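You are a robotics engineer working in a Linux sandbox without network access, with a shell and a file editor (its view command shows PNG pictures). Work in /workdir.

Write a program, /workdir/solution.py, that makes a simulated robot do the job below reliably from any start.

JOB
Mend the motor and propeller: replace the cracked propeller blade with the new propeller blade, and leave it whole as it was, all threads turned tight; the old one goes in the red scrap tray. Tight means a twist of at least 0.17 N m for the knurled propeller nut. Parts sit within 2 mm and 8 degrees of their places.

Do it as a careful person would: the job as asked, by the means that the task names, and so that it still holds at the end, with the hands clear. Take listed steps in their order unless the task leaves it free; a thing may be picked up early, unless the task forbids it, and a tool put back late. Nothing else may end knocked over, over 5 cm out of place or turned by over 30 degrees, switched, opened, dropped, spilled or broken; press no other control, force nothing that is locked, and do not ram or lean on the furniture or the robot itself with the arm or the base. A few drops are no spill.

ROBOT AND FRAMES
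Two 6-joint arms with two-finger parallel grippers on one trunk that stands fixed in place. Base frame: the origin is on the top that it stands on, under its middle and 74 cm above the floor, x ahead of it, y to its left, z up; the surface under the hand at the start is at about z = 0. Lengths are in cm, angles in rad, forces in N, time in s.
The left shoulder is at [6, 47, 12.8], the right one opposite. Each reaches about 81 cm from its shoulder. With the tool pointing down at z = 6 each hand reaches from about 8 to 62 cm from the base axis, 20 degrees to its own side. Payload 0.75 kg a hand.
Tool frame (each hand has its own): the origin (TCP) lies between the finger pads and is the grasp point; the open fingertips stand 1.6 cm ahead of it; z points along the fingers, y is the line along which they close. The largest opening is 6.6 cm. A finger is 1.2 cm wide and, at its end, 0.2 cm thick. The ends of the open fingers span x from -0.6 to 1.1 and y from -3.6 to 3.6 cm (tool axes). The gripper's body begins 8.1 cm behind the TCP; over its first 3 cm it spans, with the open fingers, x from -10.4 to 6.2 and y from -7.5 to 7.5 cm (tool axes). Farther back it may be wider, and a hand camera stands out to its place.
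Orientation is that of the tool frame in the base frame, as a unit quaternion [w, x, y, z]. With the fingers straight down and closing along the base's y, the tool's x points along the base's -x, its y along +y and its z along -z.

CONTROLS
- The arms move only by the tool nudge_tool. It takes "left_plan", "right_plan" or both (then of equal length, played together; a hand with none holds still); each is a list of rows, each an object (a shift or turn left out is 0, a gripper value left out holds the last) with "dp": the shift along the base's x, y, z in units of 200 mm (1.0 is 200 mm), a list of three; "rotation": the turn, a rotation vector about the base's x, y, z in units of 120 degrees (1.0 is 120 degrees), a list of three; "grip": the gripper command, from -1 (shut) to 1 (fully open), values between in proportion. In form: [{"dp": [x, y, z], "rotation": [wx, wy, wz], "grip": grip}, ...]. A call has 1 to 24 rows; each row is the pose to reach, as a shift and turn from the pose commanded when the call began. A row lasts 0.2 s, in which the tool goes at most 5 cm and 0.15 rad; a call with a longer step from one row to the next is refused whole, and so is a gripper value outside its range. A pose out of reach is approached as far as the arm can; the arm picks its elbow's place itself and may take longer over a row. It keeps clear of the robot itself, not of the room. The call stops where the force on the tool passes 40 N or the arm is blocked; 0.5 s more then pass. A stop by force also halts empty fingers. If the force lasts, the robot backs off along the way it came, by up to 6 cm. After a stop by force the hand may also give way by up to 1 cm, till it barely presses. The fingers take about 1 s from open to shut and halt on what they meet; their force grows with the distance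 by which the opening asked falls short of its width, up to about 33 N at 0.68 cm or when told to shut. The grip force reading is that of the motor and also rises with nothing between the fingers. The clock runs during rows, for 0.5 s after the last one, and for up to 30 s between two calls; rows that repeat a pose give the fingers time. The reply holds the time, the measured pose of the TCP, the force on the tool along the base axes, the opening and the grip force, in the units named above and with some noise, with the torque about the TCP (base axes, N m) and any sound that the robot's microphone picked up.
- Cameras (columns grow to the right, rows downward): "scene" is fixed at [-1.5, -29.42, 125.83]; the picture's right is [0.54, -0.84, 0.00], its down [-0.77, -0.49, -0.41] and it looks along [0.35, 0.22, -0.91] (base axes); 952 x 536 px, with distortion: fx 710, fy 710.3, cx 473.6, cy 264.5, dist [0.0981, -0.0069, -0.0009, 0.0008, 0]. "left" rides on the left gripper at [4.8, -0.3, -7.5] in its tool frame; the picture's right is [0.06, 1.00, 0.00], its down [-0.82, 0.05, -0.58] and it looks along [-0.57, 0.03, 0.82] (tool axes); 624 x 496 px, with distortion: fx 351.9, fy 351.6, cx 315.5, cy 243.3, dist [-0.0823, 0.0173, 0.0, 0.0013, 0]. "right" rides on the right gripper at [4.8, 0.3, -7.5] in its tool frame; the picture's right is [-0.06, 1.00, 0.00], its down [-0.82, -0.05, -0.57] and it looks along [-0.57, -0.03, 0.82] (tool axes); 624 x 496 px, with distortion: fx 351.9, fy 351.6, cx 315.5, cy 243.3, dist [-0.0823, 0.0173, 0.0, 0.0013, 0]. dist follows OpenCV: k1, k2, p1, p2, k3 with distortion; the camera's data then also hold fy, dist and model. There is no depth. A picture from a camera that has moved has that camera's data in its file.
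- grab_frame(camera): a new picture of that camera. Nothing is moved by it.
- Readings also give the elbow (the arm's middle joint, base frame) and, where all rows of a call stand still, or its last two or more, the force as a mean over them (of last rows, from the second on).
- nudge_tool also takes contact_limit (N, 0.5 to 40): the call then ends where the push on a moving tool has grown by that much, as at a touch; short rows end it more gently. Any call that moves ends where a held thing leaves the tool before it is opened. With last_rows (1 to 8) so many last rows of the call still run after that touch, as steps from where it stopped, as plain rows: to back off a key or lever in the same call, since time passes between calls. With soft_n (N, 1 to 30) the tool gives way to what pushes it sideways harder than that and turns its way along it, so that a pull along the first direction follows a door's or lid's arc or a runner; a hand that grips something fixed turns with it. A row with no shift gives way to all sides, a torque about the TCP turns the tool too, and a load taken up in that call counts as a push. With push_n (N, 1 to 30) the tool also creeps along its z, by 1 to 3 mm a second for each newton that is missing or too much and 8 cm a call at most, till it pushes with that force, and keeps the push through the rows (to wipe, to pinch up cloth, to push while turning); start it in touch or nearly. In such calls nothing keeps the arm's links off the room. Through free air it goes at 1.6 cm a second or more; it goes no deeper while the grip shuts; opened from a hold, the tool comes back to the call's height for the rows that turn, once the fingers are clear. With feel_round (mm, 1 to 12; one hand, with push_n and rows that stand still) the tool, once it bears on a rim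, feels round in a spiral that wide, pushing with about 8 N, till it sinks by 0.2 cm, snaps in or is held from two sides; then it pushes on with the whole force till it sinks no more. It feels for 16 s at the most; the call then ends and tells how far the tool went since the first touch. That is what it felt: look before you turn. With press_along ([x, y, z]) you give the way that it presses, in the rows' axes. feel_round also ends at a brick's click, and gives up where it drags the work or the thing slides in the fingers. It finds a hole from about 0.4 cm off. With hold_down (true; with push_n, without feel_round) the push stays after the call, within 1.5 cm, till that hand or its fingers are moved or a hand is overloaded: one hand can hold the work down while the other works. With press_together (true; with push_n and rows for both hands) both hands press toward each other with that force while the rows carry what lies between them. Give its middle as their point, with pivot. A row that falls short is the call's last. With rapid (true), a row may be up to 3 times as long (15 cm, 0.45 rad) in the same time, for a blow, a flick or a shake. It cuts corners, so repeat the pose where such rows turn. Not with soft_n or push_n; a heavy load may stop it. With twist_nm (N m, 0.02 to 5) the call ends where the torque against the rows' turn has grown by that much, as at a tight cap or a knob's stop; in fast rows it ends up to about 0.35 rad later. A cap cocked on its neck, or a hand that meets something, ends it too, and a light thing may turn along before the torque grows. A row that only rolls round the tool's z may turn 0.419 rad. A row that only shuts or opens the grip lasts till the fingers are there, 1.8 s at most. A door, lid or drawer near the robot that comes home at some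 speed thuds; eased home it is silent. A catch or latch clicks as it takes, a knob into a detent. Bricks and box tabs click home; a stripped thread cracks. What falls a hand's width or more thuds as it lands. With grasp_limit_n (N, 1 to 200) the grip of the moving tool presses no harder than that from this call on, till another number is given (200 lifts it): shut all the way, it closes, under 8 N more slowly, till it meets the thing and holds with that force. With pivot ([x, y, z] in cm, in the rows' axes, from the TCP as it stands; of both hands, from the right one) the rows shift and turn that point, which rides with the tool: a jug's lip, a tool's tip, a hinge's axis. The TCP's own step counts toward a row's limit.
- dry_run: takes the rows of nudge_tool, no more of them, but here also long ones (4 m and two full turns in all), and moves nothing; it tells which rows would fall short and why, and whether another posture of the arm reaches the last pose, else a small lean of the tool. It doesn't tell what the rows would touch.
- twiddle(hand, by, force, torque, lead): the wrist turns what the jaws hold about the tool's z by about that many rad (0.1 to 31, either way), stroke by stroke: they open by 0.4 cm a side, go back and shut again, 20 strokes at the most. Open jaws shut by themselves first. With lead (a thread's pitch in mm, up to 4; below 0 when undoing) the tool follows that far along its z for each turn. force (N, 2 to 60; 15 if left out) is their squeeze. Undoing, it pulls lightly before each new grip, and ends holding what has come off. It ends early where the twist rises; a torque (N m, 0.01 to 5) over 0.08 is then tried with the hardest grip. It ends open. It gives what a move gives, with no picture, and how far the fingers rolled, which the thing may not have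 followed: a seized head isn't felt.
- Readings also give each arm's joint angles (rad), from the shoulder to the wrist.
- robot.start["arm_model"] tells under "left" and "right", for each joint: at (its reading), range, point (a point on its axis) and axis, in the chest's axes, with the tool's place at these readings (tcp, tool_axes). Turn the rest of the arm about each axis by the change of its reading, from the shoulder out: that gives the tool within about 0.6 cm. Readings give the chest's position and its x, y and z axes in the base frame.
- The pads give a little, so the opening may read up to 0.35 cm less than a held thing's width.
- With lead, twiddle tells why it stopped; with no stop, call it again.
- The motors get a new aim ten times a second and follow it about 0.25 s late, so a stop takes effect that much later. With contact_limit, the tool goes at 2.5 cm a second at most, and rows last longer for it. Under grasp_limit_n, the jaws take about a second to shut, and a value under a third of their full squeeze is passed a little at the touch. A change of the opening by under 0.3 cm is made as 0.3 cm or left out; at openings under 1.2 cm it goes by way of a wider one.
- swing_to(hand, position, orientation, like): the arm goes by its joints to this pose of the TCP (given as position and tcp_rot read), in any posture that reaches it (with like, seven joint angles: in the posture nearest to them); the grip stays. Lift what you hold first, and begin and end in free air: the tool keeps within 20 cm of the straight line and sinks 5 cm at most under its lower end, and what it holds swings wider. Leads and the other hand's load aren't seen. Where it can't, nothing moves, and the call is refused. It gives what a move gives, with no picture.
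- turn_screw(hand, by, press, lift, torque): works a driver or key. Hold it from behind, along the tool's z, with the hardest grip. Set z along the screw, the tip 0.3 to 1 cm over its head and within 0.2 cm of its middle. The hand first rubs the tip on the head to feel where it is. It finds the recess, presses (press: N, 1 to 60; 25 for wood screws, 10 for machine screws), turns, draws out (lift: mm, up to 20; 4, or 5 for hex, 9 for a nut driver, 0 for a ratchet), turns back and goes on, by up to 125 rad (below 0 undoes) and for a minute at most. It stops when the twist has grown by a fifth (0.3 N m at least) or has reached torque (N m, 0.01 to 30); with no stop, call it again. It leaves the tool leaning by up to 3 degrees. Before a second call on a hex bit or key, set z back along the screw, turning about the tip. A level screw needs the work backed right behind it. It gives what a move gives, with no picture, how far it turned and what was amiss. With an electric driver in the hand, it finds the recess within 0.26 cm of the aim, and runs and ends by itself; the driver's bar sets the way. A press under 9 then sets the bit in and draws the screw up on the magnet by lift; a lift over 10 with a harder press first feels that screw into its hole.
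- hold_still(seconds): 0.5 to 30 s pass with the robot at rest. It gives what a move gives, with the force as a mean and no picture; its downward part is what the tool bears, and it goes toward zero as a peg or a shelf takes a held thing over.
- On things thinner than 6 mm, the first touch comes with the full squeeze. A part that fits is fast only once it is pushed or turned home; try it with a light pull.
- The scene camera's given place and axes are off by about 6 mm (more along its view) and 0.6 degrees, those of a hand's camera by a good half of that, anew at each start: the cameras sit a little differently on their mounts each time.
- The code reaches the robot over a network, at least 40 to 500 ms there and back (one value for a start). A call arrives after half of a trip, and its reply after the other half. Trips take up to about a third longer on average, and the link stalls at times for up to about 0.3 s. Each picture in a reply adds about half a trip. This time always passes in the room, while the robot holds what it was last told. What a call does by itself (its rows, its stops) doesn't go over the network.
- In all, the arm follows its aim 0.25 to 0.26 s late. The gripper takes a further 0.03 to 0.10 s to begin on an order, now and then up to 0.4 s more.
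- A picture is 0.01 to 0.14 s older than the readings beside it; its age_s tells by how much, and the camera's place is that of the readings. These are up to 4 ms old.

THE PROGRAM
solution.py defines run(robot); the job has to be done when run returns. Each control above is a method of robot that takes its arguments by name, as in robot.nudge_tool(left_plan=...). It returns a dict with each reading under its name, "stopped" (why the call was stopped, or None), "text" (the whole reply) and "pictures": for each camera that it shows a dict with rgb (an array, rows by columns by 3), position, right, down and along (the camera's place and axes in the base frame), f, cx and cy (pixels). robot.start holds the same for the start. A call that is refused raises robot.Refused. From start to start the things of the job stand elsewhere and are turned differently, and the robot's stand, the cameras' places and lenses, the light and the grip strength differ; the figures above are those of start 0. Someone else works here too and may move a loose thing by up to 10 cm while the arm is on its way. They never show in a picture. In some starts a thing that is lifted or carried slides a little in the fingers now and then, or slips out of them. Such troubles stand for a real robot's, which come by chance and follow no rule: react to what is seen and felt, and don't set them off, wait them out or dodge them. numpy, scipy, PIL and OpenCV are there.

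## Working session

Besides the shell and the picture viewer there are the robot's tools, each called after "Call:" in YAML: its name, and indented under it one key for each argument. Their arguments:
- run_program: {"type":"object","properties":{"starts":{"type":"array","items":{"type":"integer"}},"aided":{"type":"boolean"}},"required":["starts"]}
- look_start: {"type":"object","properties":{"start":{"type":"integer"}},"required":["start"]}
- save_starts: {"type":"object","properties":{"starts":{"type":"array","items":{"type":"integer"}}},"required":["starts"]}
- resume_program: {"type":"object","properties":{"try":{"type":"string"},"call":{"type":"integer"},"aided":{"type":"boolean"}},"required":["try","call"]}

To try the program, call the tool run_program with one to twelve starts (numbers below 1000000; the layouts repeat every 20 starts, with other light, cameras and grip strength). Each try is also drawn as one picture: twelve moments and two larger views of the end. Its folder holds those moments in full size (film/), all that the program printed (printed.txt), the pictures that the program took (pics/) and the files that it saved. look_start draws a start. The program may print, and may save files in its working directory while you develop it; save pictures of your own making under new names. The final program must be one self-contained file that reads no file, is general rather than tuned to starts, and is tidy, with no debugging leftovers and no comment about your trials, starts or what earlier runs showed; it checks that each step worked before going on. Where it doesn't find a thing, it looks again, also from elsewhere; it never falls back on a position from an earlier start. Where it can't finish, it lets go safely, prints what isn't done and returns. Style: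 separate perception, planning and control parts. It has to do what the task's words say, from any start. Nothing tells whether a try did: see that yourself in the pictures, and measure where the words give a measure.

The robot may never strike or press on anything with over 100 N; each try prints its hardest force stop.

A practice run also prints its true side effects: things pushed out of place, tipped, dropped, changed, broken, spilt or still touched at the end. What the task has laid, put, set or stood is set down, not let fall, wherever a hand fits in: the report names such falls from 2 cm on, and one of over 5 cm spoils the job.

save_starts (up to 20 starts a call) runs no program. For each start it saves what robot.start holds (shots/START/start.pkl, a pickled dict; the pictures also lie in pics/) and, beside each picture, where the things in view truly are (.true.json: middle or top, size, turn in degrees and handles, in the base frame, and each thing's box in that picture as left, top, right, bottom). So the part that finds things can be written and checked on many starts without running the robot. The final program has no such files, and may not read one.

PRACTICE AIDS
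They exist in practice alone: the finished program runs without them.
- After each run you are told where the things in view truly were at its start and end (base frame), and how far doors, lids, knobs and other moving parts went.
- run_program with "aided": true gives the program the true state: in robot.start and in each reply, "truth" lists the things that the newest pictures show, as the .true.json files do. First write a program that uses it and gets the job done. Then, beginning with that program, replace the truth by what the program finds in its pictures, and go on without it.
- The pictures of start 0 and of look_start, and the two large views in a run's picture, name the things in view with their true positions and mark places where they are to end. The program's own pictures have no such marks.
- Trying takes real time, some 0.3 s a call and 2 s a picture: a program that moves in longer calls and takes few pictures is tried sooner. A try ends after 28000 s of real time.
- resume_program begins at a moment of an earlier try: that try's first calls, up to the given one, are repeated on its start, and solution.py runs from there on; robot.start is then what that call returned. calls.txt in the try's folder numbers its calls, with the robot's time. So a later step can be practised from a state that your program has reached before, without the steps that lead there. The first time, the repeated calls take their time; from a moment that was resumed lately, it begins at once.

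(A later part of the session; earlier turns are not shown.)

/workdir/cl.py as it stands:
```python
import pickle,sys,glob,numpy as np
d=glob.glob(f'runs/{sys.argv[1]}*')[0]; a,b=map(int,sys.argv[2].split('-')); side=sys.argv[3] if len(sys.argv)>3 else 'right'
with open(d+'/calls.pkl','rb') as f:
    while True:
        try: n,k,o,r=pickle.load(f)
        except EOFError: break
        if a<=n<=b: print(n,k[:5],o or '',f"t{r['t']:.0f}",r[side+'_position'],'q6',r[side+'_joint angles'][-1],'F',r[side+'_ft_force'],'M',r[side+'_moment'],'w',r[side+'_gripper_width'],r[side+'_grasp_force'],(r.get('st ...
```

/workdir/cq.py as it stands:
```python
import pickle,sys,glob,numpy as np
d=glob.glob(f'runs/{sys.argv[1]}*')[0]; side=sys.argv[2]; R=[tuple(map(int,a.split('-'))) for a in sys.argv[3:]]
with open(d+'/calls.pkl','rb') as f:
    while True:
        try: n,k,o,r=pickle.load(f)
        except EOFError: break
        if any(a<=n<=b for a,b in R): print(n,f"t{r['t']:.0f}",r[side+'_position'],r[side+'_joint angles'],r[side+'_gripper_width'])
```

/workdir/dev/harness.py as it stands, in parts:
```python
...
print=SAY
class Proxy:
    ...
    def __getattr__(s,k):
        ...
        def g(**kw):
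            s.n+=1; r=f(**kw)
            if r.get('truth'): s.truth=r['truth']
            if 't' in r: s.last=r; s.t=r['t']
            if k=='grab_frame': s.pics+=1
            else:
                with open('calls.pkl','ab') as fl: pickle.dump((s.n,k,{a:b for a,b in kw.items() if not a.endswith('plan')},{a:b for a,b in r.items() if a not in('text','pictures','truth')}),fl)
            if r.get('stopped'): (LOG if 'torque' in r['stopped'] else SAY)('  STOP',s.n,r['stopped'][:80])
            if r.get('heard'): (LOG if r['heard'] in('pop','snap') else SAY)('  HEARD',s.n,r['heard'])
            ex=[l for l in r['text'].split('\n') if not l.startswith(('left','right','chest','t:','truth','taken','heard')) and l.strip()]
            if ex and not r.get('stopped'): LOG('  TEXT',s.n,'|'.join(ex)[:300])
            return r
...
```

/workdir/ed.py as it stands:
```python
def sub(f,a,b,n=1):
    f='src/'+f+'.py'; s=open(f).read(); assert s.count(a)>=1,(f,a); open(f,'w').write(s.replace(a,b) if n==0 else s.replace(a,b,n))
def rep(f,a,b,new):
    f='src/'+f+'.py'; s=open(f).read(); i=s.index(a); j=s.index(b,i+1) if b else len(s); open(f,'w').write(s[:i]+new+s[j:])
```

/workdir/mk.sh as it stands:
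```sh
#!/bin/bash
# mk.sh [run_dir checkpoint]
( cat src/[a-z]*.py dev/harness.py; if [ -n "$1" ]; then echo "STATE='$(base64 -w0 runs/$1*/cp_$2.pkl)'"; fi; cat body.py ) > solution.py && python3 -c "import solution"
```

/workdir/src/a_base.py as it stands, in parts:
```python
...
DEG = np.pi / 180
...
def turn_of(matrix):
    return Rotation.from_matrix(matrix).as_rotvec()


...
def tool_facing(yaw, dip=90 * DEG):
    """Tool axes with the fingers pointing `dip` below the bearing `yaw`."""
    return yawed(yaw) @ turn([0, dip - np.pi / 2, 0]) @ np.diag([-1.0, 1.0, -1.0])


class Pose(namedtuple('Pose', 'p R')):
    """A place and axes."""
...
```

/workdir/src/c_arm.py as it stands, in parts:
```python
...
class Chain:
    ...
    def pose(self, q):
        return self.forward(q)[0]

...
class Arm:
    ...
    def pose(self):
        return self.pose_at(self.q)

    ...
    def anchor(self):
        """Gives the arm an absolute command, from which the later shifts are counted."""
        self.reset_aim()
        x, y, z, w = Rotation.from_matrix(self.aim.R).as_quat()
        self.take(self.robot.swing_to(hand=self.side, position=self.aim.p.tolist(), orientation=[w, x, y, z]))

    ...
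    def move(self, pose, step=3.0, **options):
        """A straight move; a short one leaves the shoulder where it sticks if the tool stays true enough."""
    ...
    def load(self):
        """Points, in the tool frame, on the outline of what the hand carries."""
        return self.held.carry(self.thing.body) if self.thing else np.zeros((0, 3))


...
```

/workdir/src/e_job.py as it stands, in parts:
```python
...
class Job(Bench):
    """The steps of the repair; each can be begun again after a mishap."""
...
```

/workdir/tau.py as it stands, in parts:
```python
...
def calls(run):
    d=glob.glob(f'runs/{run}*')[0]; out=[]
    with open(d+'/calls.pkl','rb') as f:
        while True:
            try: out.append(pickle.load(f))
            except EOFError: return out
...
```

```bash
cd /workdir && for s in 5 6; do echo "== $s"; cat runs/046_start$s/log.txt | cut -c1-220; done
```

```text
== 5
[0] find the motor #0 t0 p0
   3 jump [-0.43  0.39 -0.1 ] [0.98 0.37 0.91]
   6 jump [-0.66 -0.48  0.01] [0.99 0.2  0.92]
[1] find the scrap tray #6 t4 p4
   7 see scrap tray 22 (array([12.46, -4.86,  1.2 ]), 89)
[2] bring the new blade within reach of the right hand #7 t4 p5
   10 see new blade 20 (array([ 8.55, 22.65,  2.08]), -91)
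   13 see new blade 3 (array([ 8.47, 22.89,  2.08]), -90)
   15 see new blade 1 (array([ 8.44, 23.02,  2.09]), -90)
   19 ease False err [-0.04  0.09  0.9 ] push 5.33 pinch [ 8.38 22.79  1.26]
   19 floor [-0.    0.01  0.02]
   24 grip l 1.03
   35 ease False err [-0.22 -0.01  1.63] push 12.51 thing [-17.72  11.     1.01]
   T  | or bell [0.3 0.  8.8] y-90 t0 | rey hub [0.3 0.  9.2] y180 t0 | blade [-17.8   5.8   0.3] y-91 t5 | blade [ 3.4 -5.3  9.3] y-60 t1 | blade [3.4 5.3 9.3] y60 t1 | d blade [-5.8  0.1  9.3] y180 t1
[3] turn the cracked blade away from the left hand #39 t59 p9
   41 jump [-0.54  0.01 -0.01] [0.96 0.4  0.76]
   41 blades -180.0
   45 grip r 4.9
   50 blades [ 59. 179. 299.]
[4] hold the bell #50 t80 p12
  STOP 58 stopped in row 3 (left hand): the force on the tool passed its limit at 40 N (th
   58 UNSETTLED [-0.15  0.59 -0.82] [ 4.3 -6.9 -0.2]
  TEXT 60 stops so far: 1, the hardest at 40 N
  TEXT 61 stops so far: 1, the hardest at 40 N
  TEXT 62 stops so far: 1, the hardest at 40 N
  TEXT 63 stops so far: 1, the hardest at 40 N
  TEXT 64 stops so far: 1, the hardest at 40 N
  TEXT 65 stops so far: 1, the hardest at 40 N
  TEXT 66 stops so far: 1, the hardest at 40 N
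  TEXT 67 stops so far: 1, the hardest at 40 N
   67 grip l 4.1
  TEXT 68 stops so far: 1, the hardest at 40 N
   68 bear 17 [ 5.6 -9.6 17.8]
[5] take off the spinner #68 t111 p16
  TEXT 69 stops so far: 1, the hardest at 40 N
   70 on motor spinner [-0.04  0.11 10.93]
  TEXT 71 stops so far: 1, the hardest at 40 N
  TEXT 72 stops so far: 1, the hardest at 40 N
  TEXT 73 stops so far: 1, the hardest at 40 N
   73 grip r 4.9
  HEARD 74 pop
  TEXT 74 stops so far: 1, the hardest at 40 N
  TEXT 75 stops so far: 1, the hardest at 40 N
  TEXT 76 stops so far: 1, the hardest at 40 N
  TEXT 78 stops so far: 1, the hardest at 40 N
  TEXT 79 stops so far: 1, the hardest at 40 N
  TEXT 80 stops so far: 1, the hardest at 40 N
   80 ease False err [ 0.03 -0.2   1.82] push 6.79 thing [ -9.03 -24.29   1.52]
  TEXT 81 stops so far: 1, the hardest at 40 N
  TEXT 82 stops so far: 1, the hardest at 40 N
[6] take off the nut #82 t136 p18
  TEXT 83 stops so far: 1, the hardest at 40 N
  TEXT 84 stops so far: 1, the hardest at 40 N
  TEXT 85 stops so far: 1, the hardest at 40 N
   86 on motor nut [-0.04  0.16 12.07]
  TEXT 87 stops so far: 1, the hardest at 40 N
  TEXT 88 stops so far: 1, the hardest at 40 N
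  TEXT 89 stops so far: 1, the hardest at 40 N
  TEXT 90 stops so far: 1, the hardest at 40 N
  TEXT 91 stops so far: 1, the hardest at 40 N
   91 grip r 2.39
  TEXT 92 stops so far: 1, the hardest at 40 N
  TEXT 93 stops so far: 1, the hardest at 40 N
  TEXT 94 stops so far: 1, the hardest at 40 N
  TEXT 95 stops so far: 1, the hardest at 40 N
  TEXT 96 stops so far: 1, the hardest at 40 N
  TEXT 97 stops so far: 1, the hardest at 40 N
   97 grip r 2.36
  TEXT 98 stops so far: 1, the hardest at 40 N
  TEXT 99 stops so far: 1, the hardest at 40 N
  TEXT 100 stops so far: 1, the hardest at 40 N
  TEXT 101 stops so far: 1, the hardest at 40 N
  TEXT 102 stops so far: 1, the hardest at 40 N
  TEXT 103 stops so far: 1, the hardest at 40 N
   103 grip r 2.36
  TEXT 104 stops so far: 1, the hardest at 40 N
  TEXT 105 stops so far: 1, the hardest at 40 N
  TEXT 106 stops so far: 1, the hardest at 40 N
  TEXT 107 stops so far: 1, the hardest at 40 N
  TEXT 108 stops so far: 1, the hardest at 40 N
  TEXT 109 stops so far: 1, the hardest at 40 N
   109 grip r 2.32
  TEXT 110 stops so far: 1, the hardest at 40 N
  TEXT 111 stops so far: 1, the hardest at 40 N
  TEXT 112 stops so far: 1, the hardest at 40 N
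  TEXT 113 stops so far: 1, the hardest at 40 N
  TEXT 114 stops so far: 1, the hardest at 40 N
  TEXT 115 stops so far: 1, the hardest at 40 N
  TEXT 116 stops so far: 1, the hardest at 40 N
  TEXT 117 stops so far: 1, the hardest at 40 N
  TEXT 118 stops so far: 1, the hardest at 40 N
  TEXT 119 stops so far: 1, the hardest at 40 N
   119 grip r 2.32
  TEXT 120 stops so far: 1, the hardest at 40 N
  TEXT 121 stops so far: 1, the hardest at 40 N
  TEXT 122 stops so far: 1, the hardest at 40 N
  TEXT 123 stops so far: 1, the hardest at 40 N
  TEXT 124 stops so far: 1, the hardest at 40 N
  TEXT 125 stops so far: 1, the hardest at 40 N
  TEXT 126 stops so far: 1, the hardest at 40 N
  TEXT 127 stops so far: 1, the hardest at 40 N
  TEXT 128 stops so far: 1, the hardest at 40 N
   128 grip r 2.32
  TEXT 129 stops so far: 1, the hardest at 40 N
  TEXT 130 stops so far: 1, the hardest at 40 N
  TEXT 131 stops so far: 1, the hardest at 40 N
  TEXT 132 stops so far: 1, the hardest at 40 N
  TEXT 133 stops so far: 1, the hardest at 40 N
  TEXT 134 stops so far: 1, the hardest at 40 N
  TEXT 135 stops so far: 1, the hardest at 40 N
  TEXT 136 stops so far: 1, the hardest at 40 N
  TEXT 137 stops so far: 1, the hardest at 40 N
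  TEXT 138 stops so far: 1, the hardest at 40 N
   138 grip r 2.36
  TEXT 139 stops so far: 1, the hardest at 40 N
  TEXT 140 stops so far: 1, the hardest at 40 N
  TEXT 141 stops so far: 1, the hardest at 40 N
  TEXT 142 stops so far: 1, the hardest at 40 N
  TEXT 143 stops so far: 1, the hardest at 40 N
  TEXT 144 stops so far: 1, the hardest at 40 N
  TEXT 145 stops so far: 1, the hardest at 40 N
  TEXT 146 stops so far: 1, the hardest at 40 N
  TEXT 147 stops so far: 1, the hardest at 40 N
  TEXT 148 stops so far: 1, the hardest at 40 N
   148 grip r 2.36
  TEXT 149 stops so far: 1, the hardest at 40 N
  TEXT 150 stops so far: 1, the hardest at 40 N
  TEXT 151 stops so far: 1, the hardest at 40 N
  TEXT 152 stops so far: 1, the hardest at 40 N
  TEXT 153 stops so far: 1, the hardest at 40 N
  TEXT 154 stops so far: 1, the hardest at 40 N
  TEXT 155 stops so far: 1, the hardest at 40 N
  TEXT 156 stops so far: 1, the hardest at 40 N
  TEXT 158 stops so far: 1, the hardest at 40 N
  TEXT 159 stops so far: 1, the hardest at 40 N
  TEXT 160 stops so far: 1, the hardest at 40 N
   160 ease False err [-0.05 -0.06  1.62] push 3.52 thing [ -7.39 -18.42   1.32]
  TEXT 161 stops so far: 1, the hardest at 40 N
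  TEXT 162 stops so far: 1, the hardest at 40 N
[7] take off the washer #162 t280 p20
  TEXT 163 stops so far: 1, the hardest at 40 N
  TEXT 164 stops so far: 1, the hardest at 40 N
   165 on motor washer [ 0.08  0.02 11.63]
  TEXT 166 stops so far: 1, the hardest at 40 N
  TEXT 167 stops so far: 1, the hardest at 40 N
  TEXT 168 stops so far: 1, the hardest at 40 N
  TEXT 169 stops so far: 1, the hardest at 40 N
  TEXT 170 stops so far: 1, the hardest at 40 N
   170 grip r 1.67
  TEXT 171 stops so far: 1, the hardest at 40 N
  TEXT 172 stops so far: 1, the hardest at 40 N
  TEXT 173 stops so far: 1, the hardest at 40 N
  TEXT 175 stops so far: 1, the hardest at 40 N
  TEXT 176 stops so far: 1, the hardest at 40 N
  TEXT 177 stops so far: 1, the hardest at 40 N
  TEXT 178 stops so far: 1, the hardest at 40 N
  TEXT 179 stops so far: 1, the hardest at 40 N
   179 ease False err [-0.12 -0.04  1.87] push 5.37 thing [ -1.83 -25.75   1.57]
  TEXT 180 stops so far: 1, the hardest at 40 N
  TEXT 181 stops so far: 1, the hardest at 40 N
[8] take off the back plate #181 t311 p22
  TEXT 182 stops so far: 1, the hardest at 40 N
  TEXT 183 stops so far: 1, the hardest at 40 N
   184 on motor back plate [ 0.07  0.05 10.61]
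  TEXT 185 stops so far: 1, the hardest at 40 N
  TEXT 186 stops so far: 1, the hardest at 40 N
  TEXT 187 stops so far: 1, the hardest at 40 N
  TEXT 188 stops so far: 1, the hardest at 40 N
  TEXT 189 stops so far: 1, the hardest at 40 N
  TEXT 190 stops so far: 1, the hardest at 40 N
   190 grip r 4.86
  TEXT 191 stops so far: 1, the hardest at 40 N
  TEXT 192 stops so far: 1, the hardest at 40 N
  TEXT 193 stops so far: 1, the hardest at 40 N
  TEXT 194 stops so far: 1, the hardest at 40 N
  TEXT 196 stops so far: 1, the hardest at 40 N
  TEXT 197 stops so far: 1, the hardest at 40 N
   197 ease False err [-0.02  0.17  1.86] push 6.21 thing [ -1.09 -18.89   1.56]
  TEXT 198 stops so far: 1, the hardest at 40 N
  TEXT 199 stops so far: 1, the hardest at 40 N
[9] take off the hub plate #199 t341 p24
  TEXT 200 stops so far: 1, the hardest at 40 N
  TEXT 201 stops so far: 1, the hardest at 40 N
   202 on motor hub plate [ 0.1  -0.02  9.83]
  TEXT 203 stops so far: 1, the hardest at 40 N
  TEXT 204 stops so far: 1, the hardest at 40 N
  TEXT 205 stops so far: 1, the hardest at 40 N
  TEXT 206 stops so far: 1, the hardest at 40 N
   206 grip r 4.29
  TEXT 207 stops so far: 1, the hardest at 40 N
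  TEXT 208 stops so far: 1, the hardest at 40 N
  TEXT 209 stops so far: 1, the hardest at 40 N
  TEXT 210 stops so far: 1, the hardest at 40 N
  TEXT 212 stops so far: 1, the hardest at 40 N
  TEXT 213 stops so far: 1, the hardest at 40 N
  TEXT 214 stops so far: 1, the hardest at 40 N
  TEXT 215 stops so far: 1, the hardest at 40 N
  TEXT 216 stops so far: 1, the hardest at 40 N
  TEXT 217 stops so far: 1, the hardest at 40 N
   217 ease False err [-0.07 -0.23  1.54] push 5.01 thing [ -9.45 -12.61   1.23]
  TEXT 218 stops so far: 1, the hardest at 40 N
  TEXT 219 stops so far: 1, the hardest at 40 N
   T  | or bell [0.2 0.3 8.8] y30 t2 | rey hub [0.2 0.2 9.2] y-60 t2 | blade [-17.8   5.8   0.3] y-91 t5 | blade [3.4 5.5 9.1] y59 t5 | blade [-5.9  0.   9.2] y-178 t3 | d blade [ 3.3 -5.1  8.9] y-60 t6
[10] hold the hub down #219 t372 p26
  TEXT 220 stops so far: 1, the hardest at 40 N
   220 bear 0 [ 4.5 -7.5  1.8]
  TEXT 221 stops so far: 1, the hardest at 40 N
  TEXT 222 stops so far: 1, the hardest at 40 N
  TEXT 223 stops so far: 1, the hardest at 40 N
  TEXT 224 stops so far: 1, the hardest at 40 N
  TEXT 226 stops so far: 1, the hardest at 40 N
  TEXT 227 stops so far: 1, the hardest at 40 N
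  TEXT 229 stops so far: 1, the hardest at 40 N
  TEXT 230 stops so far: 1, the hardest at 40 N
  TEXT 231 stops so far: 1, the hardest at 40 N
  TEXT 232 stops so far: 1, the hardest at 40 N
   232 bear 8 [ 2.8 -4.2  9.9]
  TEXT 233 stops so far: 1, the hardest at 40 N
   233 grip l 0.68
  TEXT 234 stops so far: 1, the hardest at 40 N
   234 bear 12 [ 5.1 -9.8 14.6]
[11] scrap the cracked blade #234 t393 p28
  TEXT 235 stops so far: 1, the hardest at 40 N
  TEXT 236 stops so far: 1, the hardest at 40 N
   237 hub [-0.11  0.24  9.8 ] -59.59
  TEXT 238 stops so far: 1, the hardest at 40 N
  TEXT 239 stops so far: 1, the hardest at 40 N
   240 hub [-0.11  0.27  9.8 ] -59.61
  TEXT 241 stops so far: 1, the hardest at 40 N
  TEXT 242 stops so far: 1, the hardest at 40 N
  TEXT 243 stops so far: 1, the hardest at 40 N
  TEXT 244 stops so far: 1, the hardest at 40 N
   244 grip r 1.25
  TEXT 245 stops so far: 1, the hardest at 40 N
  TEXT 247 stops so far: 1, the hardest at 40 N
  TEXT 248 stops so far: 1, the hardest at 40 N
  TEXT 249 stops so far: 1, the hardest at 40 N
   249 UNSETTLED [-0.1  -0.03 -0.04] [-3.6 -4.  -4.1]
  TEXT 251 stops so far: 1, the hardest at 40 N
  TEXT 252 stops so far: 1, the hardest at 40 N
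  TEXT 254 stops so far: 1, the hardest at 40 N
  TEXT 255 stops so far: 1, the hardest at 40 N
  TEXT 256 stops so far: 1, the hardest at 40 N
  TEXT 257 stops so far: 1, the hardest at 40 N
  TEXT 259 stops so far: 1, the hardest at 40 N
  TEXT 261 stops so far: 1, the hardest at 40 N
  TEXT 262 stops so far: 1, the hardest at 40 N
  TEXT 263 stops so far: 1, the hardest at 40 N
  TEXT 264 stops so far: 1, the hardest at 40 N
  TEXT 265 stops so far: 1, the hardest at 40 N
  TEXT 266 stops so far: 1, the hardest at 40 N
   266 ease False err [-0.16 -0.2   1.47] push 4.63 thing [12.22 -9.27  2.46]
  TEXT 267 stops so far: 1, the hardest at 40 N
  TEXT 268 stops so far: 1, the hardest at 40 N
   T  | or bell [0.  0.5 8.8] y30 t3 | rey hub [0.  0.5 9.2] y-60 t3 | blade [-17.8   5.8   0.3] y-91 t5 | blade [3.1 5.8 9.2] y59 t3 | blade [-6.2  0.4  9.3] y-178 t3 | d blade [12.9 -4.1  1.9] y80 t5
[12] let go of the hub #268 t442 p35
  TEXT 269 stops so far: 1, the hardest at 40 N
  TEXT 270 stops so far: 1, the hardest at 40 N
  TEXT 271 stops so far: 1, the hardest at 40 N
   271 bear 0 [ 5.2 -7.6  0.1]
  TEXT 272 stops so far: 1, the hardest at 40 N
  TEXT 273 stops so far: 1, the hardest at 40 N
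  TEXT 274 stops so far: 1, the hardest at 40 N
  TEXT 275 stops so far: 1, the hardest at 40 N
  TEXT 276 stops so far: 1, the hardest at 40 N
  TEXT 277 stops so far: 1, the hardest at 40 N
  TEXT 278 stops so far: 1, the hardest at 40 N
  TEXT 279 stops so far: 1, the hardest at 40 N
[13] fit the new blade #279 t465 p35
  TEXT 280 stops so far: 1, the hardest at 40 N
  TEXT 281 stops so far: 1, the hardest at 40 N
  TEXT 282 stops so far: 1, the hardest at 40 N
   283 see new blade 3 (array([-17.55,  10.45,   0.88]), -90)
  TEXT 284 stops so far: 1, the hardest at 40 N
  TEXT 285 stops so far: 1, the hardest at 40 N
  TEXT 286 stops so far: 1, the hardest at 40 N
  TEXT 287 stops so far: 1, the hardest at 40 N
  STOP 288 stopped in row 6 (right hand): the arm was blocked (arm near the robot's body); 
   288 UNSETTLED [ 2.26 -3.41  2.35] [ 1.4  7.3 -0.8]
   289 see new blade 1 None
  TEXT 290 stops so far: 2, the hardest at 40 N
  TEXT 291 stops so far: 2, the hardest at 40 N
  TEXT 292 stops so far: 2, the hardest at 40 N
   293 see new blade 3 None
  TEXT 294 stops so far: 2, the hardest at 40 N
  TEXT 295 stops so far: 2, the hardest at 40 N
   296 see new blade 20 (array([-17.36,  10.22,   0.88]), -91)
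  TEXT 297 stops so far: 2, the hardest at 40 N
  STOP 298 stopped in row 3 (right hand): the force on the tool passed its limit at 56 N (t
   299 see new blade 3 None
  TEXT 300 stops so far: 3, the hardest at 56 N
  TEXT 301 stops so far: 3, the hardest at 56 N
   302 jump [-0.62  0.01  0.02] [0.83 0.27]
   302 see new blade 20 (array([-17.67,  10.19,   0.85]), -90)
  TEXT 303 stops so far: 3, the hardest at 56 N
  TEXT 304 stops so far: 3, the hardest at 56 N
   305 see new blade 3 None
  TEXT 306 stops so far: 3, the hardest at 56 N
  STOP 307 stopped in row 5 (right hand): the force on the tool passed its limit at 40 N (t
   308 see new blade 20 (array([-17.86,  10.41,   0.87]), -91)
  TEXT 309 stops so far: 4, the hardest at 56 N
  TEXT 310 stops so far: 4, the hardest at 56 N
  TEXT 311 stops so far: 4, the hardest at 56 N
   312 see new blade 3 (array([-17.82,  10.19,   0.88]), -91)
  TEXT 313 stops so far: 4, the hardest at 56 N
  TEXT 314 stops so far: 4, the hardest at 56 N
  TEXT 315 stops so far: 4, the hardest at 56 N
  TEXT 316 stops so far: 4, the hardest at 56 N
  TEXT 317 stops so far: 4, the hardest at 56 N
  TEXT 318 stops so far: 4, the hardest at 56 N
  TEXT 319 stops so far: 4, the hardest at 56 N
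  TEXT 320 stops so far: 4, the hardest at 56 N
  TEXT 321 stops so far: 4, the hardest at 56 N
  TEXT 322 stops so far: 4, the hardest at 56 N
   322 UNSETTLED [ 4.56 -4.65  3.51] [1.  6.8 0.6]
   323 see new blade 1 None
  TEXT 324 stops so far: 4, the hardest at 56 N
  TEXT 325 stops so far: 4, the hardest at 56 N
  TEXT 326 stops so far: 4, the hardest at 56 N
   327 see new blade 3 None
  TEXT 328 stops so far: 4, the hardest at 56 N
   329 see new blade 20 (array([ 0.61, -7.11,  2.07]), -179)
  TEXT 330 stops so far: 4, the hardest at 56 N
  TEXT 331 stops so far: 4, the hardest at 56 N
FAILED 13 331 NoRoom('there is no room for the hand') drive:1821|attempt:1266|fit_blade:1573|fetch_blade:1567|bring_blade:1308|pick:1175|grasp_for:741|best_of:698
== 6
[0] find the motor #0 t0 p0
   3 jump [ 0.58 -0.48 -0.2 ] [1.   0.33 0.96]
   6 jump [ 0.65 -1.33  0.05] [1.   0.28 0.95]
[1] find the scrap tray #6 t2 p4
   7 see scrap tray 22 (array([ 12.18, -18.95,   1.2 ]), 90)
[2] bring the new blade within reach of the right hand #7 t2 p5
   10 see new blade 20 (array([ 8.55, 22.67,  2.08]), -91)
   13 see new blade 3 (array([ 8.73, 23.08,  2.07]), -90)
   15 see new blade 1 (array([ 8.74, 23.11,  2.07]), -90)
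   19 ease False err [-0.04  0.12  0.72] push 3.58 pinch [ 8.68 22.91  1.07]
   19 floor [ 0.01 -0.06 -0.16]
   24 grip l 1.04
   36 ease False err [-0.19  0.09  1.51] push 7.37 thing [-17.69  11.11   0.89]
   T  | or bell [0.  0.  8.8] y-90 t0 | rey hub [0.  0.  9.2] y180 t0 | blade [-17.5   6.    0.3] y-89 t5 | blade [ 3.1 -5.3  9.3] y-60 t1 | blade [3.1 5.3 9.3] y60 t1 | d blade [-6.1  0.   9.3] y-180 t1
[3] turn the cracked blade away from the left hand #40 t44 p9
   42 jump [ 0.67  0.04 -0.21] [0.96 0.44 0.86]
   42 blades -180.0
   54 grip r 4.91
   59 blades [ 58. 178. 298.]
[4] hold the bell #59 t69 p12
   66 jump [-0.09  0.3   0.52] [0.41 0.44 1.   0.97 1.  ]
   71 grip l 4.11
   72 bear 17 [ 4.4 -9.  15.9]
[5] take off the spinner #72 t88 p16
   74 on motor spinner [-0.01 -0.05 10.98]
   81 grip r 4.9
  HEARD 82 pop
   90 ease False err [-0.11 -0.15  1.77] push 4.1 thing [ -9.19 -24.22   1.47]
[6] take off the nut #92 t114 p18
   96 on motor nut [-0.    0.11 12.02]
   101 grip r 2.38
   107 grip r 2.36
   116 grip r 2.35
   122 grip r 2.33
   128 grip r 2.33
   134 grip r 2.35
   142 grip r 2.35
   154 grip r 2.36
   167 ease False err [-0.04  0.05  1.79] push 3.93 thing [ -7.37 -18.28   1.49]
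[7] take off the washer #169 t228 p20
   172 on motor washer [-0.    0.04 11.53]
   176 grip r 1.67
   187 ease False err [-0.04 -0.04  1.62] push 5.33 thing [ -1.76 -25.76   1.32]
[8] take off the back plate #189 t254 p22
   192 on motor back plate [-0.01  0.08 10.63]
   202 UNSETTLED [0.03 0.05 0.11] [1.2 1.8 1.2]
   203 grip r 4.88
   212 ease False err [ 0.04 -0.14  1.71] push 4.24 thing [ -0.04 -20.21   1.42]
[9] take off the hub plate #214 t283 p24
   217 on motor hub plate [-0.02  0.04  9.82]
   223 grip r 4.28
   233 ease False err [-0.16 -0.18  1.61] push 7.83 thing [ -9.54 -12.55   1.31]
   T  | or bell [-0.1  0.1  8.8] y30 t1 | rey hub [-0.1  0.1  9.2] y-60 t1 | blade [-17.5   6.    0.3] y-89 t5 | blade [3.  5.4 9.1] y60 t4 | blade [-6.2  0.1  9.2] y-180 t4 | d blade [ 3.  -5.2  9. ] y-60 t6
[10] hold the hub down #235 t308 p26
   236 bear 0 [-2.   2.3 -0.1]
   248 bear 8 [ 0.1 -2.   6.4]
   249 grip l 0.65
   250 bear 12 [ 2.  -6.1 13.9]
[11] scrap the cracked blade #250 t324 p28
   253 hub [-0.04 -0.01  9.8 ] -59.79
   255 hub [-0.05  0.    9.8 ] -59.92
   262 grip r 1.29
   267 UNSETTLED [-0.17 -0.11 -0.37] [-2.7 -1.1 -6. ]
   271 UNSETTLED [ 0.02 -0.11 -0.01] [-2.6 -4.2 -3.1]
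   284 ease False err [ 0.01 -0.05  1.69] push 5.76 thing [ 12.22 -24.41   2.68]
   T  | or bell [-0.1  0.1  8.8] y27 t3 | rey hub [-0.1  0.1  9.2] y-63 t3 | blade [-17.5   6.    0.3] y-89 t5 | blade [3.2 5.3 9.3] y56 t3 | blade [-6.3  0.2  9.2] y-180 t3 | d blade [ 12.  -19.5   1.9] y94 t5
[12] let go of the hub #286 t364 p35
   289 bear 0 [ 2.  -1.  -1.3]
[13] fit the new blade #297 t383 p35
   300 see new blade 3 (array([-17.09,  10.89,   0.88]), -89)
   302 see new blade 1 (array([-17.  ,  10.78,   0.89]), -89)
   305 ease False err [0.04 0.16 1.44] push 10.68 pinch [-16.96  10.62   0.62]
   305 floor [-0.04  0.22  0.57]
   310 grip l 1.04
   323 UNSETTLED [0.2  0.02 0.34] [ 0.2 -0.2  3. ]
   323 ease False err [0.2  0.02 2.64] push 0.25 thing [-17.3   10.01   2.  ]
   331 see new blade 3 (array([-17.76,  10.27,   0.87]), -88)
   334 see new blade 3 None
   336 see new blade 20 (array([-17.48,   9.61,   0.85]), -89)
   339 see new blade 3 None
  STOP 341 stopped in row 4 (right hand): the force on the tool passed its limit at 51 N (t
   342 jump [-0.37  0.16  0.61] [1.   0.16]
   342 see new blade 20 None
  TEXT 343 stops so far: 1, the hardest at 51 N
  TEXT 344 stops so far: 1, the hardest at 51 N
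   345 see new blade 20 (array([-17.92,   9.94,   0.87]), -88)
  TEXT 346 stops so far: 1, the hardest at 51 N
  TEXT 347 stops so far: 1, the hardest at 51 N
   348 see new blade 3 None
  TEXT 349 stops so far: 1, the hardest at 51 N
  TEXT 350 stops so far: 1, the hardest at 51 N
   351 see new blade 20 None
  TEXT 352 stops so far: 1, the hardest at 51 N
  TEXT 353 stops so far: 1, the hardest at 51 N
   354 see new blade 20 None
  TEXT 355 stops so far: 1, the hardest at 51 N
  TEXT 356 stops so far: 1, the hardest at 51 N
   357 see new blade 20 None
  TEXT 358 stops so far: 1, the hardest at 51 N
  TEXT 359 stops so far: 1, the hardest at 51 N
   360 see new blade 20 None
  TEXT 361 stops so far: 1, the hardest at 51 N
  TEXT 362 stops so far: 1, the hardest at 51 N
   363 see new blade 20 None
  TEXT 364 stops so far: 1, the hardest at 51 N
  TEXT 365 stops so far: 1, the hardest at 51 N
   366 see new blade 20 None
  TEXT 367 stops so far: 1, the hardest at 51 N
  TEXT 368 stops so far: 1, the hardest at 51 N
   369 see new blade 20 None
  TEXT 370 stops so far: 1, the hardest at 51 N
  TEXT 371 stops so far: 1, the hardest at 51 N
   372 see new blade 20 None
  TEXT 373 stops so far: 1, the hardest at 51 N
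  TEXT 374 stops so far: 1, the hardest at 51 N
   375 see new blade 20 None
  TEXT 376 stops so far: 1, the hardest at 51 N
  TEXT 377 stops so far: 1, the hardest at 51 N
   378 see new blade 20 None
  TEXT 379 stops so far: 1, the hardest at 51 N
  TEXT 380 stops so far: 1, the hardest at 51 N
   381 see new blade 20 None
  TEXT 382 stops so far: 1, the hardest at 51 N
  TEXT 383 stops so far: 1, the hardest at 51 N
   384 see new blade 20 None
  TEXT 385 stops so far: 1, the hardest at 51 N
  TEXT 386 stops so far: 1, the hardest at 51 N
   387 see new blade 20 None
  TEXT 388 stops so far: 1, the hardest at 51 N
  STOP 389 stopped in row 2 (right hand): the force on the tool passed its limit at 41 N (t
   390 see new blade 20 None
FAILED 13 390 Unfinished('the new blade is nowhere to be seen') drive:1821|attempt:1266|fit_blade:1573|fetch_blade:1565|pick:1180|find:1170
```

```bash
cd /workdir && python3 - <<'E'
from ed import *
sub('dev/harness.py',"'taken','heard'))","'taken','heard','stops so'))")
E
python3 cl.py 046_start5 284-309 right | cut -c1-200; python3 - <<'E'
import pickle
with open('/workdir/runs/046_start5/calls.pkl','rb') as f:
    while True:
        try: n,k,o,r=pickle.load(f)
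        except EOFError: break
        if r.get('stopped'): print(n,r['stopped'])
E
```

```text
284 nudge  t478 [17.67, 4.79, 5.23] q6 2.601 F [-0.7, -7.3, 0.1] M [-0.14, 0.0, 0.03] w 2.81 0.1 
285 nudge  t479 [17.59, 4.71, 5.18] q6 2.559 F [-1.7, -7.7, 0.3] M [-0.2, -0.02, 0.05] w 2.81 0.0 
286 nudge  t481 [17.52, 4.59, 5.12] q6 2.527 F [-1.4, -7.7, 0.1] M [-0.04, 0.05, 0.01] w 2.81 0.0 
287 nudge  t483 [17.5, 4.4, 5.45] q6 2.473 F [-2.0, -7.6, -0.3] M [-0.16, -0.01, 0.05] w 2.81 0.0 
288 nudge  t485 [17.92, 4.25, 5.3] q6 2.393 F [1.4, 7.3, -0.8] M [0.15, 0.05, -0.05] w 2.81 0.1 stopped in row 6 (right hand): the arm was blocked
290 nudge  t488 [17.81, 3.9, 6.21] q6 2.393 F [-0.5, 0.5, -4.4] M [0.13, -0.02, 0.0] w 2.81 0.0 
291 nudge  t489 [17.57, 4.18, 6.32] q6 2.471 F [-1.8, -9.5, -0.4] M [0.1, -0.08, 0.05] w 2.81 0.0 
292 nudge  t491 [17.42, 4.02, 5.0] q6 2.431 F [-2.0, -9.4, -0.5] M [0.11, -0.05, 0.03] w 2.81 0.1 
294 nudge  t495 [18.62, 1.03, 6.67] q6 1.977 F [2.5, 8.8, -1.2] M [0.01, 0.04, -0.03] w 2.81 0.1 
295 nudge  t497 [17.66, 1.58, 11.57] q6 1.258 F [-2.3, -10.9, -1.7] M [0.14, 0.01, -0.03] w 6.61 0.1 
297 nudge  t507 [19.64, 3.16, 2.29] q6 2.875 F [-1.5, -15.1, 19.9] M [-0.23, -0.37, -0.15] w 2.81 0.2 
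298 nudge  t508 [19.7, 3.15, 2.35] q6 2.873 F [-2.3, -6.2, -0.9] M [0.1, -0.1, 0.03] w 2.81 0.0 stopped in row 3 (right hand): the force on the to
300 nudge  t511 [19.62, 3.13, 5.43] q6 2.868 F [0.8, -0.4, -5.0] M [0.1, -0.08, 0.02] w 2.81 0.0 
301 nudge  t513 [19.33, 3.64, 5.83] q6 2.789 F [-2.0, -8.7, -0.2] M [0.13, -0.04, 0.0] w 6.61 0.0 
303 nudge  t518 [20.01, 4.01, 4.14] q6 3.056 F [0.3, 2.1, 3.3] M [-0.15, 0.03, -0.01] w 2.81 0.1 
304 nudge  t519 [20.77, 3.44, 3.44] q6 3.056 F [1.0, 2.1, 3.0] M [-0.14, 0.05, 0.02] w 2.81 0.1 
306 nudge  t523 [21.74, 2.67, 2.53] q6 3.054 F [1.3, 7.1, -0.6] M [-0.12, 0.07, -0.06] w 2.81 0.1 
307 nudge  t525 [22.01, 3.57, 2.16] q6 3.021 F [2.6, 7.9, 2.1] M [-0.08, -0.08, 0.0] w 6.61 0.1 stopped in row 5 (right hand): the force on the to
309 nudge  t532 [21.98, 3.46, 7.84] q6 3.004 F [-0.1, -0.9, -4.4] M [0.13, -0.11, 0.0] w 6.61 0.1 
58 stopped in row 3 (left hand): the force on the tool passed its limit at 40 N (the readings are from after the stop); the commanded pose is now the measured one
288 stopped in row 6 (right hand): the arm was blocked (arm near the robot's body); the commanded pose is now the measured one
298 stopped in row 3 (right hand): the force on the tool passed its limit at 56 N (the readings are from after the stop); the commanded pose is now the measured one
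307 stopped in row 5 (right hand): the force on the tool passed its limit at 40 N (the readings are from after the stop); the commanded pose is now the measured oneTraceback (most recent call last):
  File "<stdin>", line 2, in <module>
  File "/workdir/ed.py", line 2, in sub
    f='src/'+f+'.py'; s=open(f).read(); assert s.count(a)>=1,(f,a); open(f,'w').write(s.replace(a,b) if n==0 else s.replace(a,b,n))
                        ~~~~^^^
FileNotFoundError: [Errno 2] No such file or directory: 'src/dev/harness.py.py'
```

View /workdir/runs/046_start5/film.png

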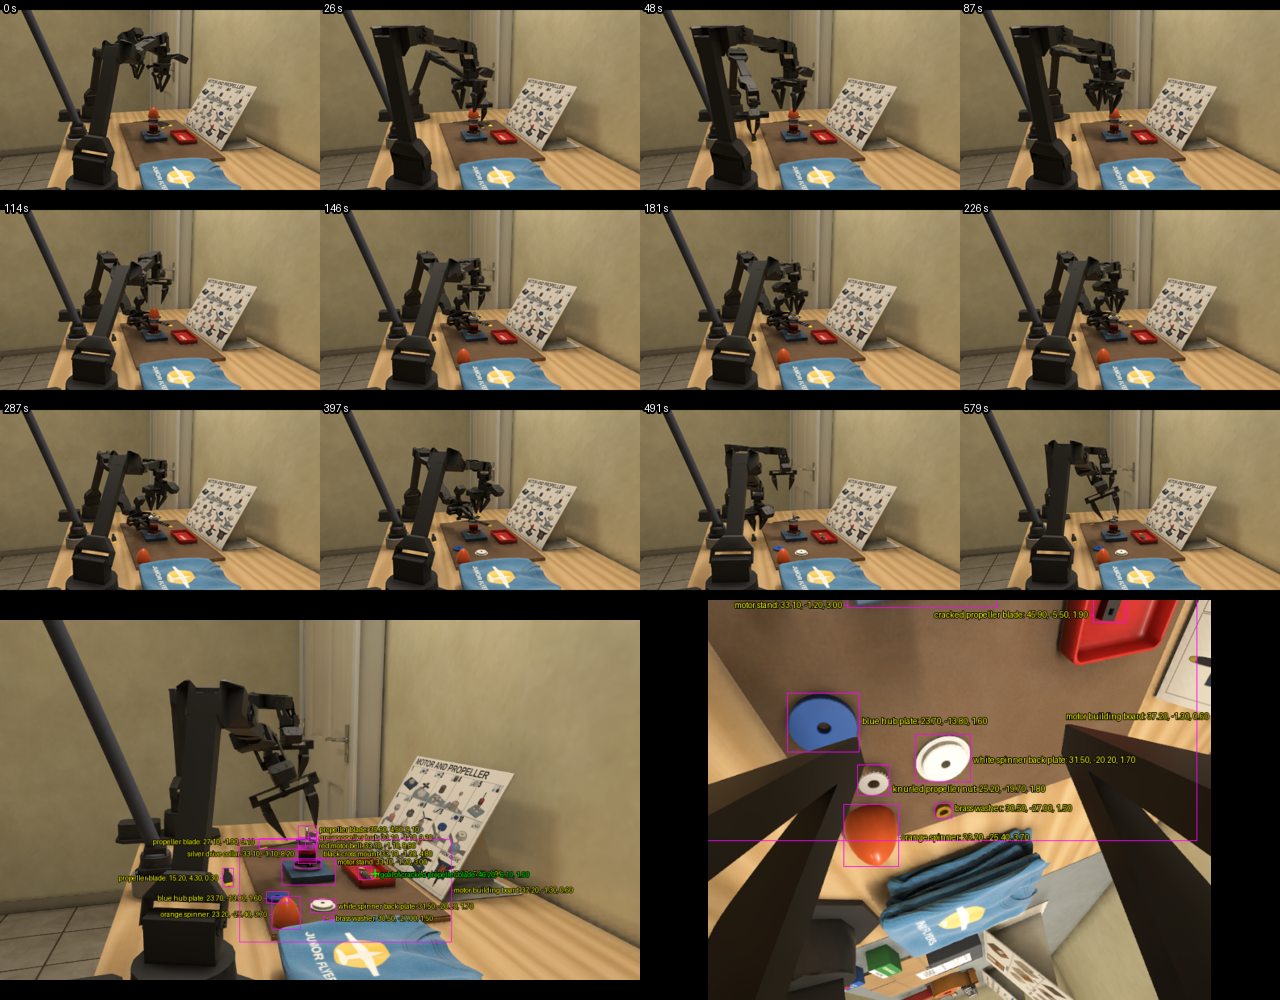

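```bash
cd /workdir && sed -i "s/'taken','heard'))/'taken','heard','stops so'))/" dev/harness.py; cat ed.py; python3 cq.py 046_start5 right 280-298 | cut -c1-200; python3 - <<'E'
import pickle,numpy as np
s=pickle.load(open('/workdir/shots/5/start.pkl','rb'))
m=s['arm_model']['right']
for k in m: print(k,m[k])
E
```

```text
def sub(f,a,b,n=1):
    f='src/'+f+'.py'; s=open(f).read(); assert s.count(a)>=1,(f,a); open(f,'w').write(s.replace(a,b) if n==0 else s.replace(a,b,n))
def rep(f,a,b,new):
    f='src/'+f+'.py'; s=open(f).read(); i=s.index(a); j=s.index(b,i+1) if b else len(s); open(f,'w').write(s[:i]+new+s[j:])
280 t471 [17.89, 5.19, 7.99] [1.337, 0.557, 0.0, 1.265, 0.03, 1.14, 2.656] 2.81
281 t472 [17.84, 5.27, 8.02] [1.339, 0.559, 0.0, 1.264, 0.03, 1.138, 2.656] 2.81
282 t474 [17.85, 5.17, 7.1] [1.34, 0.564, 0.0, 1.286, 0.023, 1.112, 2.628] 2.81
284 t478 [17.67, 4.79, 5.23] [1.337, 0.567, 0.0, 1.346, 0.037, 1.044, 2.601] 2.81
285 t479 [17.59, 4.71, 5.18] [1.337, 0.567, 0.0, 1.346, 0.04, 1.047, 2.559] 2.81
286 t481 [17.52, 4.59, 5.12] [1.34, 0.56, 0.0, 1.36, 0.033, 1.035, 2.527] 2.81
287 t483 [17.5, 4.4, 5.45] [1.339, 0.548, 0.0, 1.37, 0.037, 1.035, 2.473] 2.81
288 t485 [17.92, 4.25, 5.3] [1.332, 0.548, 0.0, 1.374, 0.035, 1.031, 2.393] 2.81
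290 t488 [17.81, 3.9, 6.21] [1.332, 0.531, 0.0, 1.372, 0.035, 1.059, 2.393] 2.81
291 t489 [17.57, 4.18, 6.32] [1.337, 0.534, 0.0, 1.363, 0.035, 1.059, 2.471] 2.81
292 t491 [17.42, 4.02, 5.0] [1.339, 0.553, 0.0, 1.377, 0.035, 1.042, 2.431] 2.81
294 t495 [18.62, 1.03, 6.67] [1.302, 0.459, 0.0, 1.473, 0.035, 1.059, 1.977] 2.81
295 t497 [17.66, 1.58, 11.57] [1.339, 0.49, 0.0, 1.246, -0.009, 1.354, 1.258] 6.61
297 t507 [19.64, 3.16, 2.29] [1.326, 0.553, 0.0, 1.484, -0.073, 0.887, 2.875] 2.81
298 t508 [19.7, 3.15, 2.35] [1.332, 0.531, 0.0, 1.531, -0.099, 0.82, 2.873] 2.81
at [0.91752, 0.39287, 0.0, 0.91455, 0.00052, 1.84638, 0.91246]
range [[-3.05433, 3.05433], [-1.81514, 1.22173], [0.0, 0.0], [0.03491, 3.10669], [-3.05433, 3.05433], [-1.8326, 2.19911], [-3.05433, 3.05433]]
point [[6.0, -47.0, -4.8], [6.0, -47.0, 0.0], [6.0, -47.0, 0.0], [16.32, -33.51, 25.44], [28.06, -18.18, 30.65], [33.93, -10.51, 33.25], [33.85, -10.61, 22.77]]
axis [[0.0, 0.0, 1.0], [-0.7941, 0.6078, 0.0], [0.0, 0.0, 0.0], [-0.7941, 0.6078, 0.0], [0.5869, 0.7667, 0.2603], [-0.7942, 0.6077, 0.0006], [-0.0079, -0.0094, -0.9999]]
slides [False, False, False, False, False, False, False]
tcp [33.78, -10.7, 13.28]
tool_axes [[-1.0, -0.0043, 0.0071], [-0.0043, 0.9999, -0.0094], [-0.0071, -0.0094, -0.9999]]
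```

```bash
cd /workdir && python3 cl.py 046_start0 256-268 right | cut -c1-220; cp body.py tmp/body_full.py; cat > body.py <<'E'
def run(robot):
    job=Job(Proxy(robot)); shown=set()
    job.left.anchor(); job.right.anchor()
    job.withdraw
    for hand,sg in ((job.right,1),(job.left,-1)):
      o=hand.other
      o.move(Pose(np.array([33,30*sg,25.]),o.pose.R))
      for z in (3.,20.):
        builtins.print(hand.side,z)
        for y in (-20,-12,-6,0,6,12):
            line=''
            for x in (10,12,14,15,16,17,18,19,20,22):
                p=Pose(np.array([x,y*sg,z]),tool_facing(sg*np.pi/2))
                row={'dp':((p.p-hand.aim.p)/20).tolist(),'rotation':(turn_of(p.R@hand.aim.R.T)/(120*DEG)).tolist()}
                r=robot.dry_run(**{hand.side+'_plan':[row]})
                t=r['text']; key=''.join(c for c in t if not c.isdigit())[:400]
                if key not in shown and len(shown)<4: shown.add(key); builtins.print('   ',x,y,t[:400].replace('\n','|'),list(r))
                line+=' B' if 'body' in t else ' s' if 'short' in t else ' .'
            builtins.print(f'{y*sg:4d}',line)
      o.move(Pose(np.array([33,25*sg,25.]),o.pose.R))
E
./mk.sh
```

```text
256 nudge  t320 [34.68, -4.85, 12.17] q6 1.941 F [-0.4, -1.7, -1.4] M [-0.01, -0.09, 0.06] w 1.27 32.7 
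258 nudge  t321 [34.6, -4.89, 16.72] q6 1.951 F [0.7, 1.3, -3.4] M [0.07, -0.03, -0.01] w 1.26 33.1 
259 nudge  t327 [43.62, -19.17, 12.48] q6 -0.431 F [7.1, 5.9, 0.2] M [-0.06, 0.12, -0.06] w 1.26 32.6 
260 nudge  t329 [45.01, -23.82, 11.12] q6 -1.126 F [7.7, 5.6, -0.5] M [-0.07, 0.15, 0.02] w 1.24 33.1 
261 nudge  t330 [45.12, -23.91, 7.56] q6 -1.127 F [0.6, 0.8, 3.0] M [-0.06, 0.15, -0.02] w 1.24 32.7 
263 nudge  t332 [44.96, -23.97, 5.87] q6 -1.117 F [1.7, 1.4, 0.8] M [-0.1, 0.13, 0.03] w 0.0 26.5 stopped in row 1 (right hand): the held thing left
264 nudge  t333 [44.95, -23.97, 5.87] q6 -1.117 F [2.4, 1.9, 0.2] M [-0.07, 0.06, 0.01] w 0.0 25.6 
265 nudge  t334 [44.95, -23.97, 5.86] q6 -1.117 F [2.1, 1.7, -0.1] M [-0.11, 0.1, 0.01] w 2.81 0.1 
266 nudge  t335 [44.76, -24.12, 8.52] q6 -1.122 F [-0.5, -1.1, -3.5] M [0.03, -0.15, 0.02] w 2.81 0.0 
267 nudge  t339 [42.98, -24.05, 17.61] q6 0.494 F [2.1, 1.1, -3.3] M [0.0, -0.07, 0.03] w 6.6 0.0 
```

Call:
run_program:
  starts: [5]
  aided: true

```text
start 5: the program ran to its end; ended at 102 s after 246 calls; force stops 0; side effects: none; picture: runs/047_start5/film.png
truly, at the start (base frame, cm): black cross mount middle [33.0, -1.5, 4.8], turned -90.0 degrees; red motor bell middle [33.0, -1.5, 8.8], turned -90.0 degrees; silver drive collar middle [33.0, -1.5, 8.2], turned -90.0 degrees; grey propeller hub middle [33.0, -1.5, 9.2], turned -180.0 degrees; propeller blade middle [41.5, 16.4, 1.5], turned -90.0 degrees; propeller blade middle [36.1, -6.8, 9.3], turned -60.0 degrees; propeller blade middle [36.1, 3.8, 9.3], turned 60.0 degrees; blue hub plate middle [33.0, -1.5, 10.1], turned -90.0 degrees; white spinner back plate middle [33.0, -1.5, 10.9], turned -90.0 degrees; orange spinner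 middle [33.0, -1.5, 13.3], turned -90.0 degrees; cracked propeller blade middle [26.9, -1.5, 9.3], turned 180.0 degrees; red scrap tray top [45.8, -6.3, 1.6], turned -91.0 degrees; motor stand middle [33.0, -1.5, 3.0], turned -90.0 degrees; motor building board middle [37.0, -1.5, 0.6], turned -90.0 degrees; red scrap tray middle [45.8, -6.3, 2.3], turned 89.0 degrees; motor leaflet middle [66.2, -0.1, 13.3], turned -90.0 degrees
truly, at the end (base frame, cm): black cross mount middle [33.0, -1.5, 4.8], turned -90.0 degrees; red motor bell middle [33.0, -1.5, 8.8], turned -90.0 degrees; silver drive collar middle [33.0, -1.5, 8.2], turned -90.0 degrees; grey propeller hub middle [33.0, -1.5, 9.2], turned -180.0 degrees; propeller blade middle [41.5, 16.4, 1.5], turned -90.0 degrees; propeller blade middle [36.1, -6.8, 9.3], turned -60.0 degrees; propeller blade middle [36.1, 3.8, 9.3], turned 60.0 degrees; blue hub plate middle [33.0, -1.5, 10.1], turned -90.0 degrees; white spinner back plate middle [33.0, -1.5, 10.9], turned -90.0 degrees; orange spinner middle [33.0, -1.5, 13.3], turned -90.0 degrees; cracked propeller blade middle [26.9, -1.5, 9.3], turned 180.0 degrees; red scrap tray top [45.8, -6.3, 1.6], turned -91.0 degrees; blue club t-shirt middle [30.1, -48.2, 5.3], its own corners (two of the hem, then the upper outer ends) [[42.1, -46.1, 5.5], [41.7, -52.6, 5.0], [33.0, -55.2, 5.1], [33.5, -41.0, 5.3]], the middle of its top edge [42.6, -48.2, 4.9], 27% lying open; folded blue t-shirt middle [31.0, -48.8, 3.1], turned -89.0 degrees; red scrap tray middle [45.8, -6.3, 2.3], turned 89.0 degrees; motor stand middle [33.0, -1.5, 3.0], turned -90.0 degrees
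right 3.0
    10 -20 right hand would fall short: row 1 (row 1: the arm would meet the robot's body; short by 3.7 cm and 0.157 rad; no clear posture reaches the last pose from here; it does with the tool turned by [-0.192, 0.192, 0.0] rad about the base axes) ['stopped', 'text', 'right hand would fall short', 'truth', 'pictures']
    14 -20 every row is in reach ['stopped', 'text', 'every row is in reach', 'truth', 'pictures']
 -20  B B . . . . . . . .
    10 -12 right hand would fall short: row 1 (row 1: the arm would meet the robot's body; short by 6.1 cm and 0.279 rad; no clear posture reaches the last pose from here; it does with the tool turned by [0.0, 0.262, 0.0] rad about the base axes) ['stopped', 'text', 'right hand would fall short', 'truth', 'pictures']
 -12  B B . . . . . . . .
  -6  B B B B . . . . . .
   0  B B B B B . . . . .
   6  B B B B B B B . . .
    10 12 right hand would fall short: row 1 (row 1: the arm would meet the robot's body; short by 13.9 cm and 0.524 rad; no clear posture reaches the last pose from here) ['stopped', 'text', 'right hand would fall short', 'truth', 'pictures']
  12  B B B B B B B B s s
right 20.0
 -20  B B . . . . . . . .
 -12  B B . . . . . . . .
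  -6  B B B B . . . . . .
   0  B B B B B . . . . .
   6  B B B B B B B s s s
  12  B s s s s s s s s s
left 3.0
  20  B B . . . . . . . .
  12  B B . . . . . . . .
   6  B B B B . . . . . .
   0  B B B B B . . . . .
  -6  B B B B B B B . . .
 -12  B B B B B B B B s s
left 20.0
  20  B B . . . . . . . .
  12  B B . . . . . . . .
   6  B B B B . . . . . .
   0  B B B B B . . . . .
  -6  B B B B B B s s s s
 -12  B B B s s s s s s s
```

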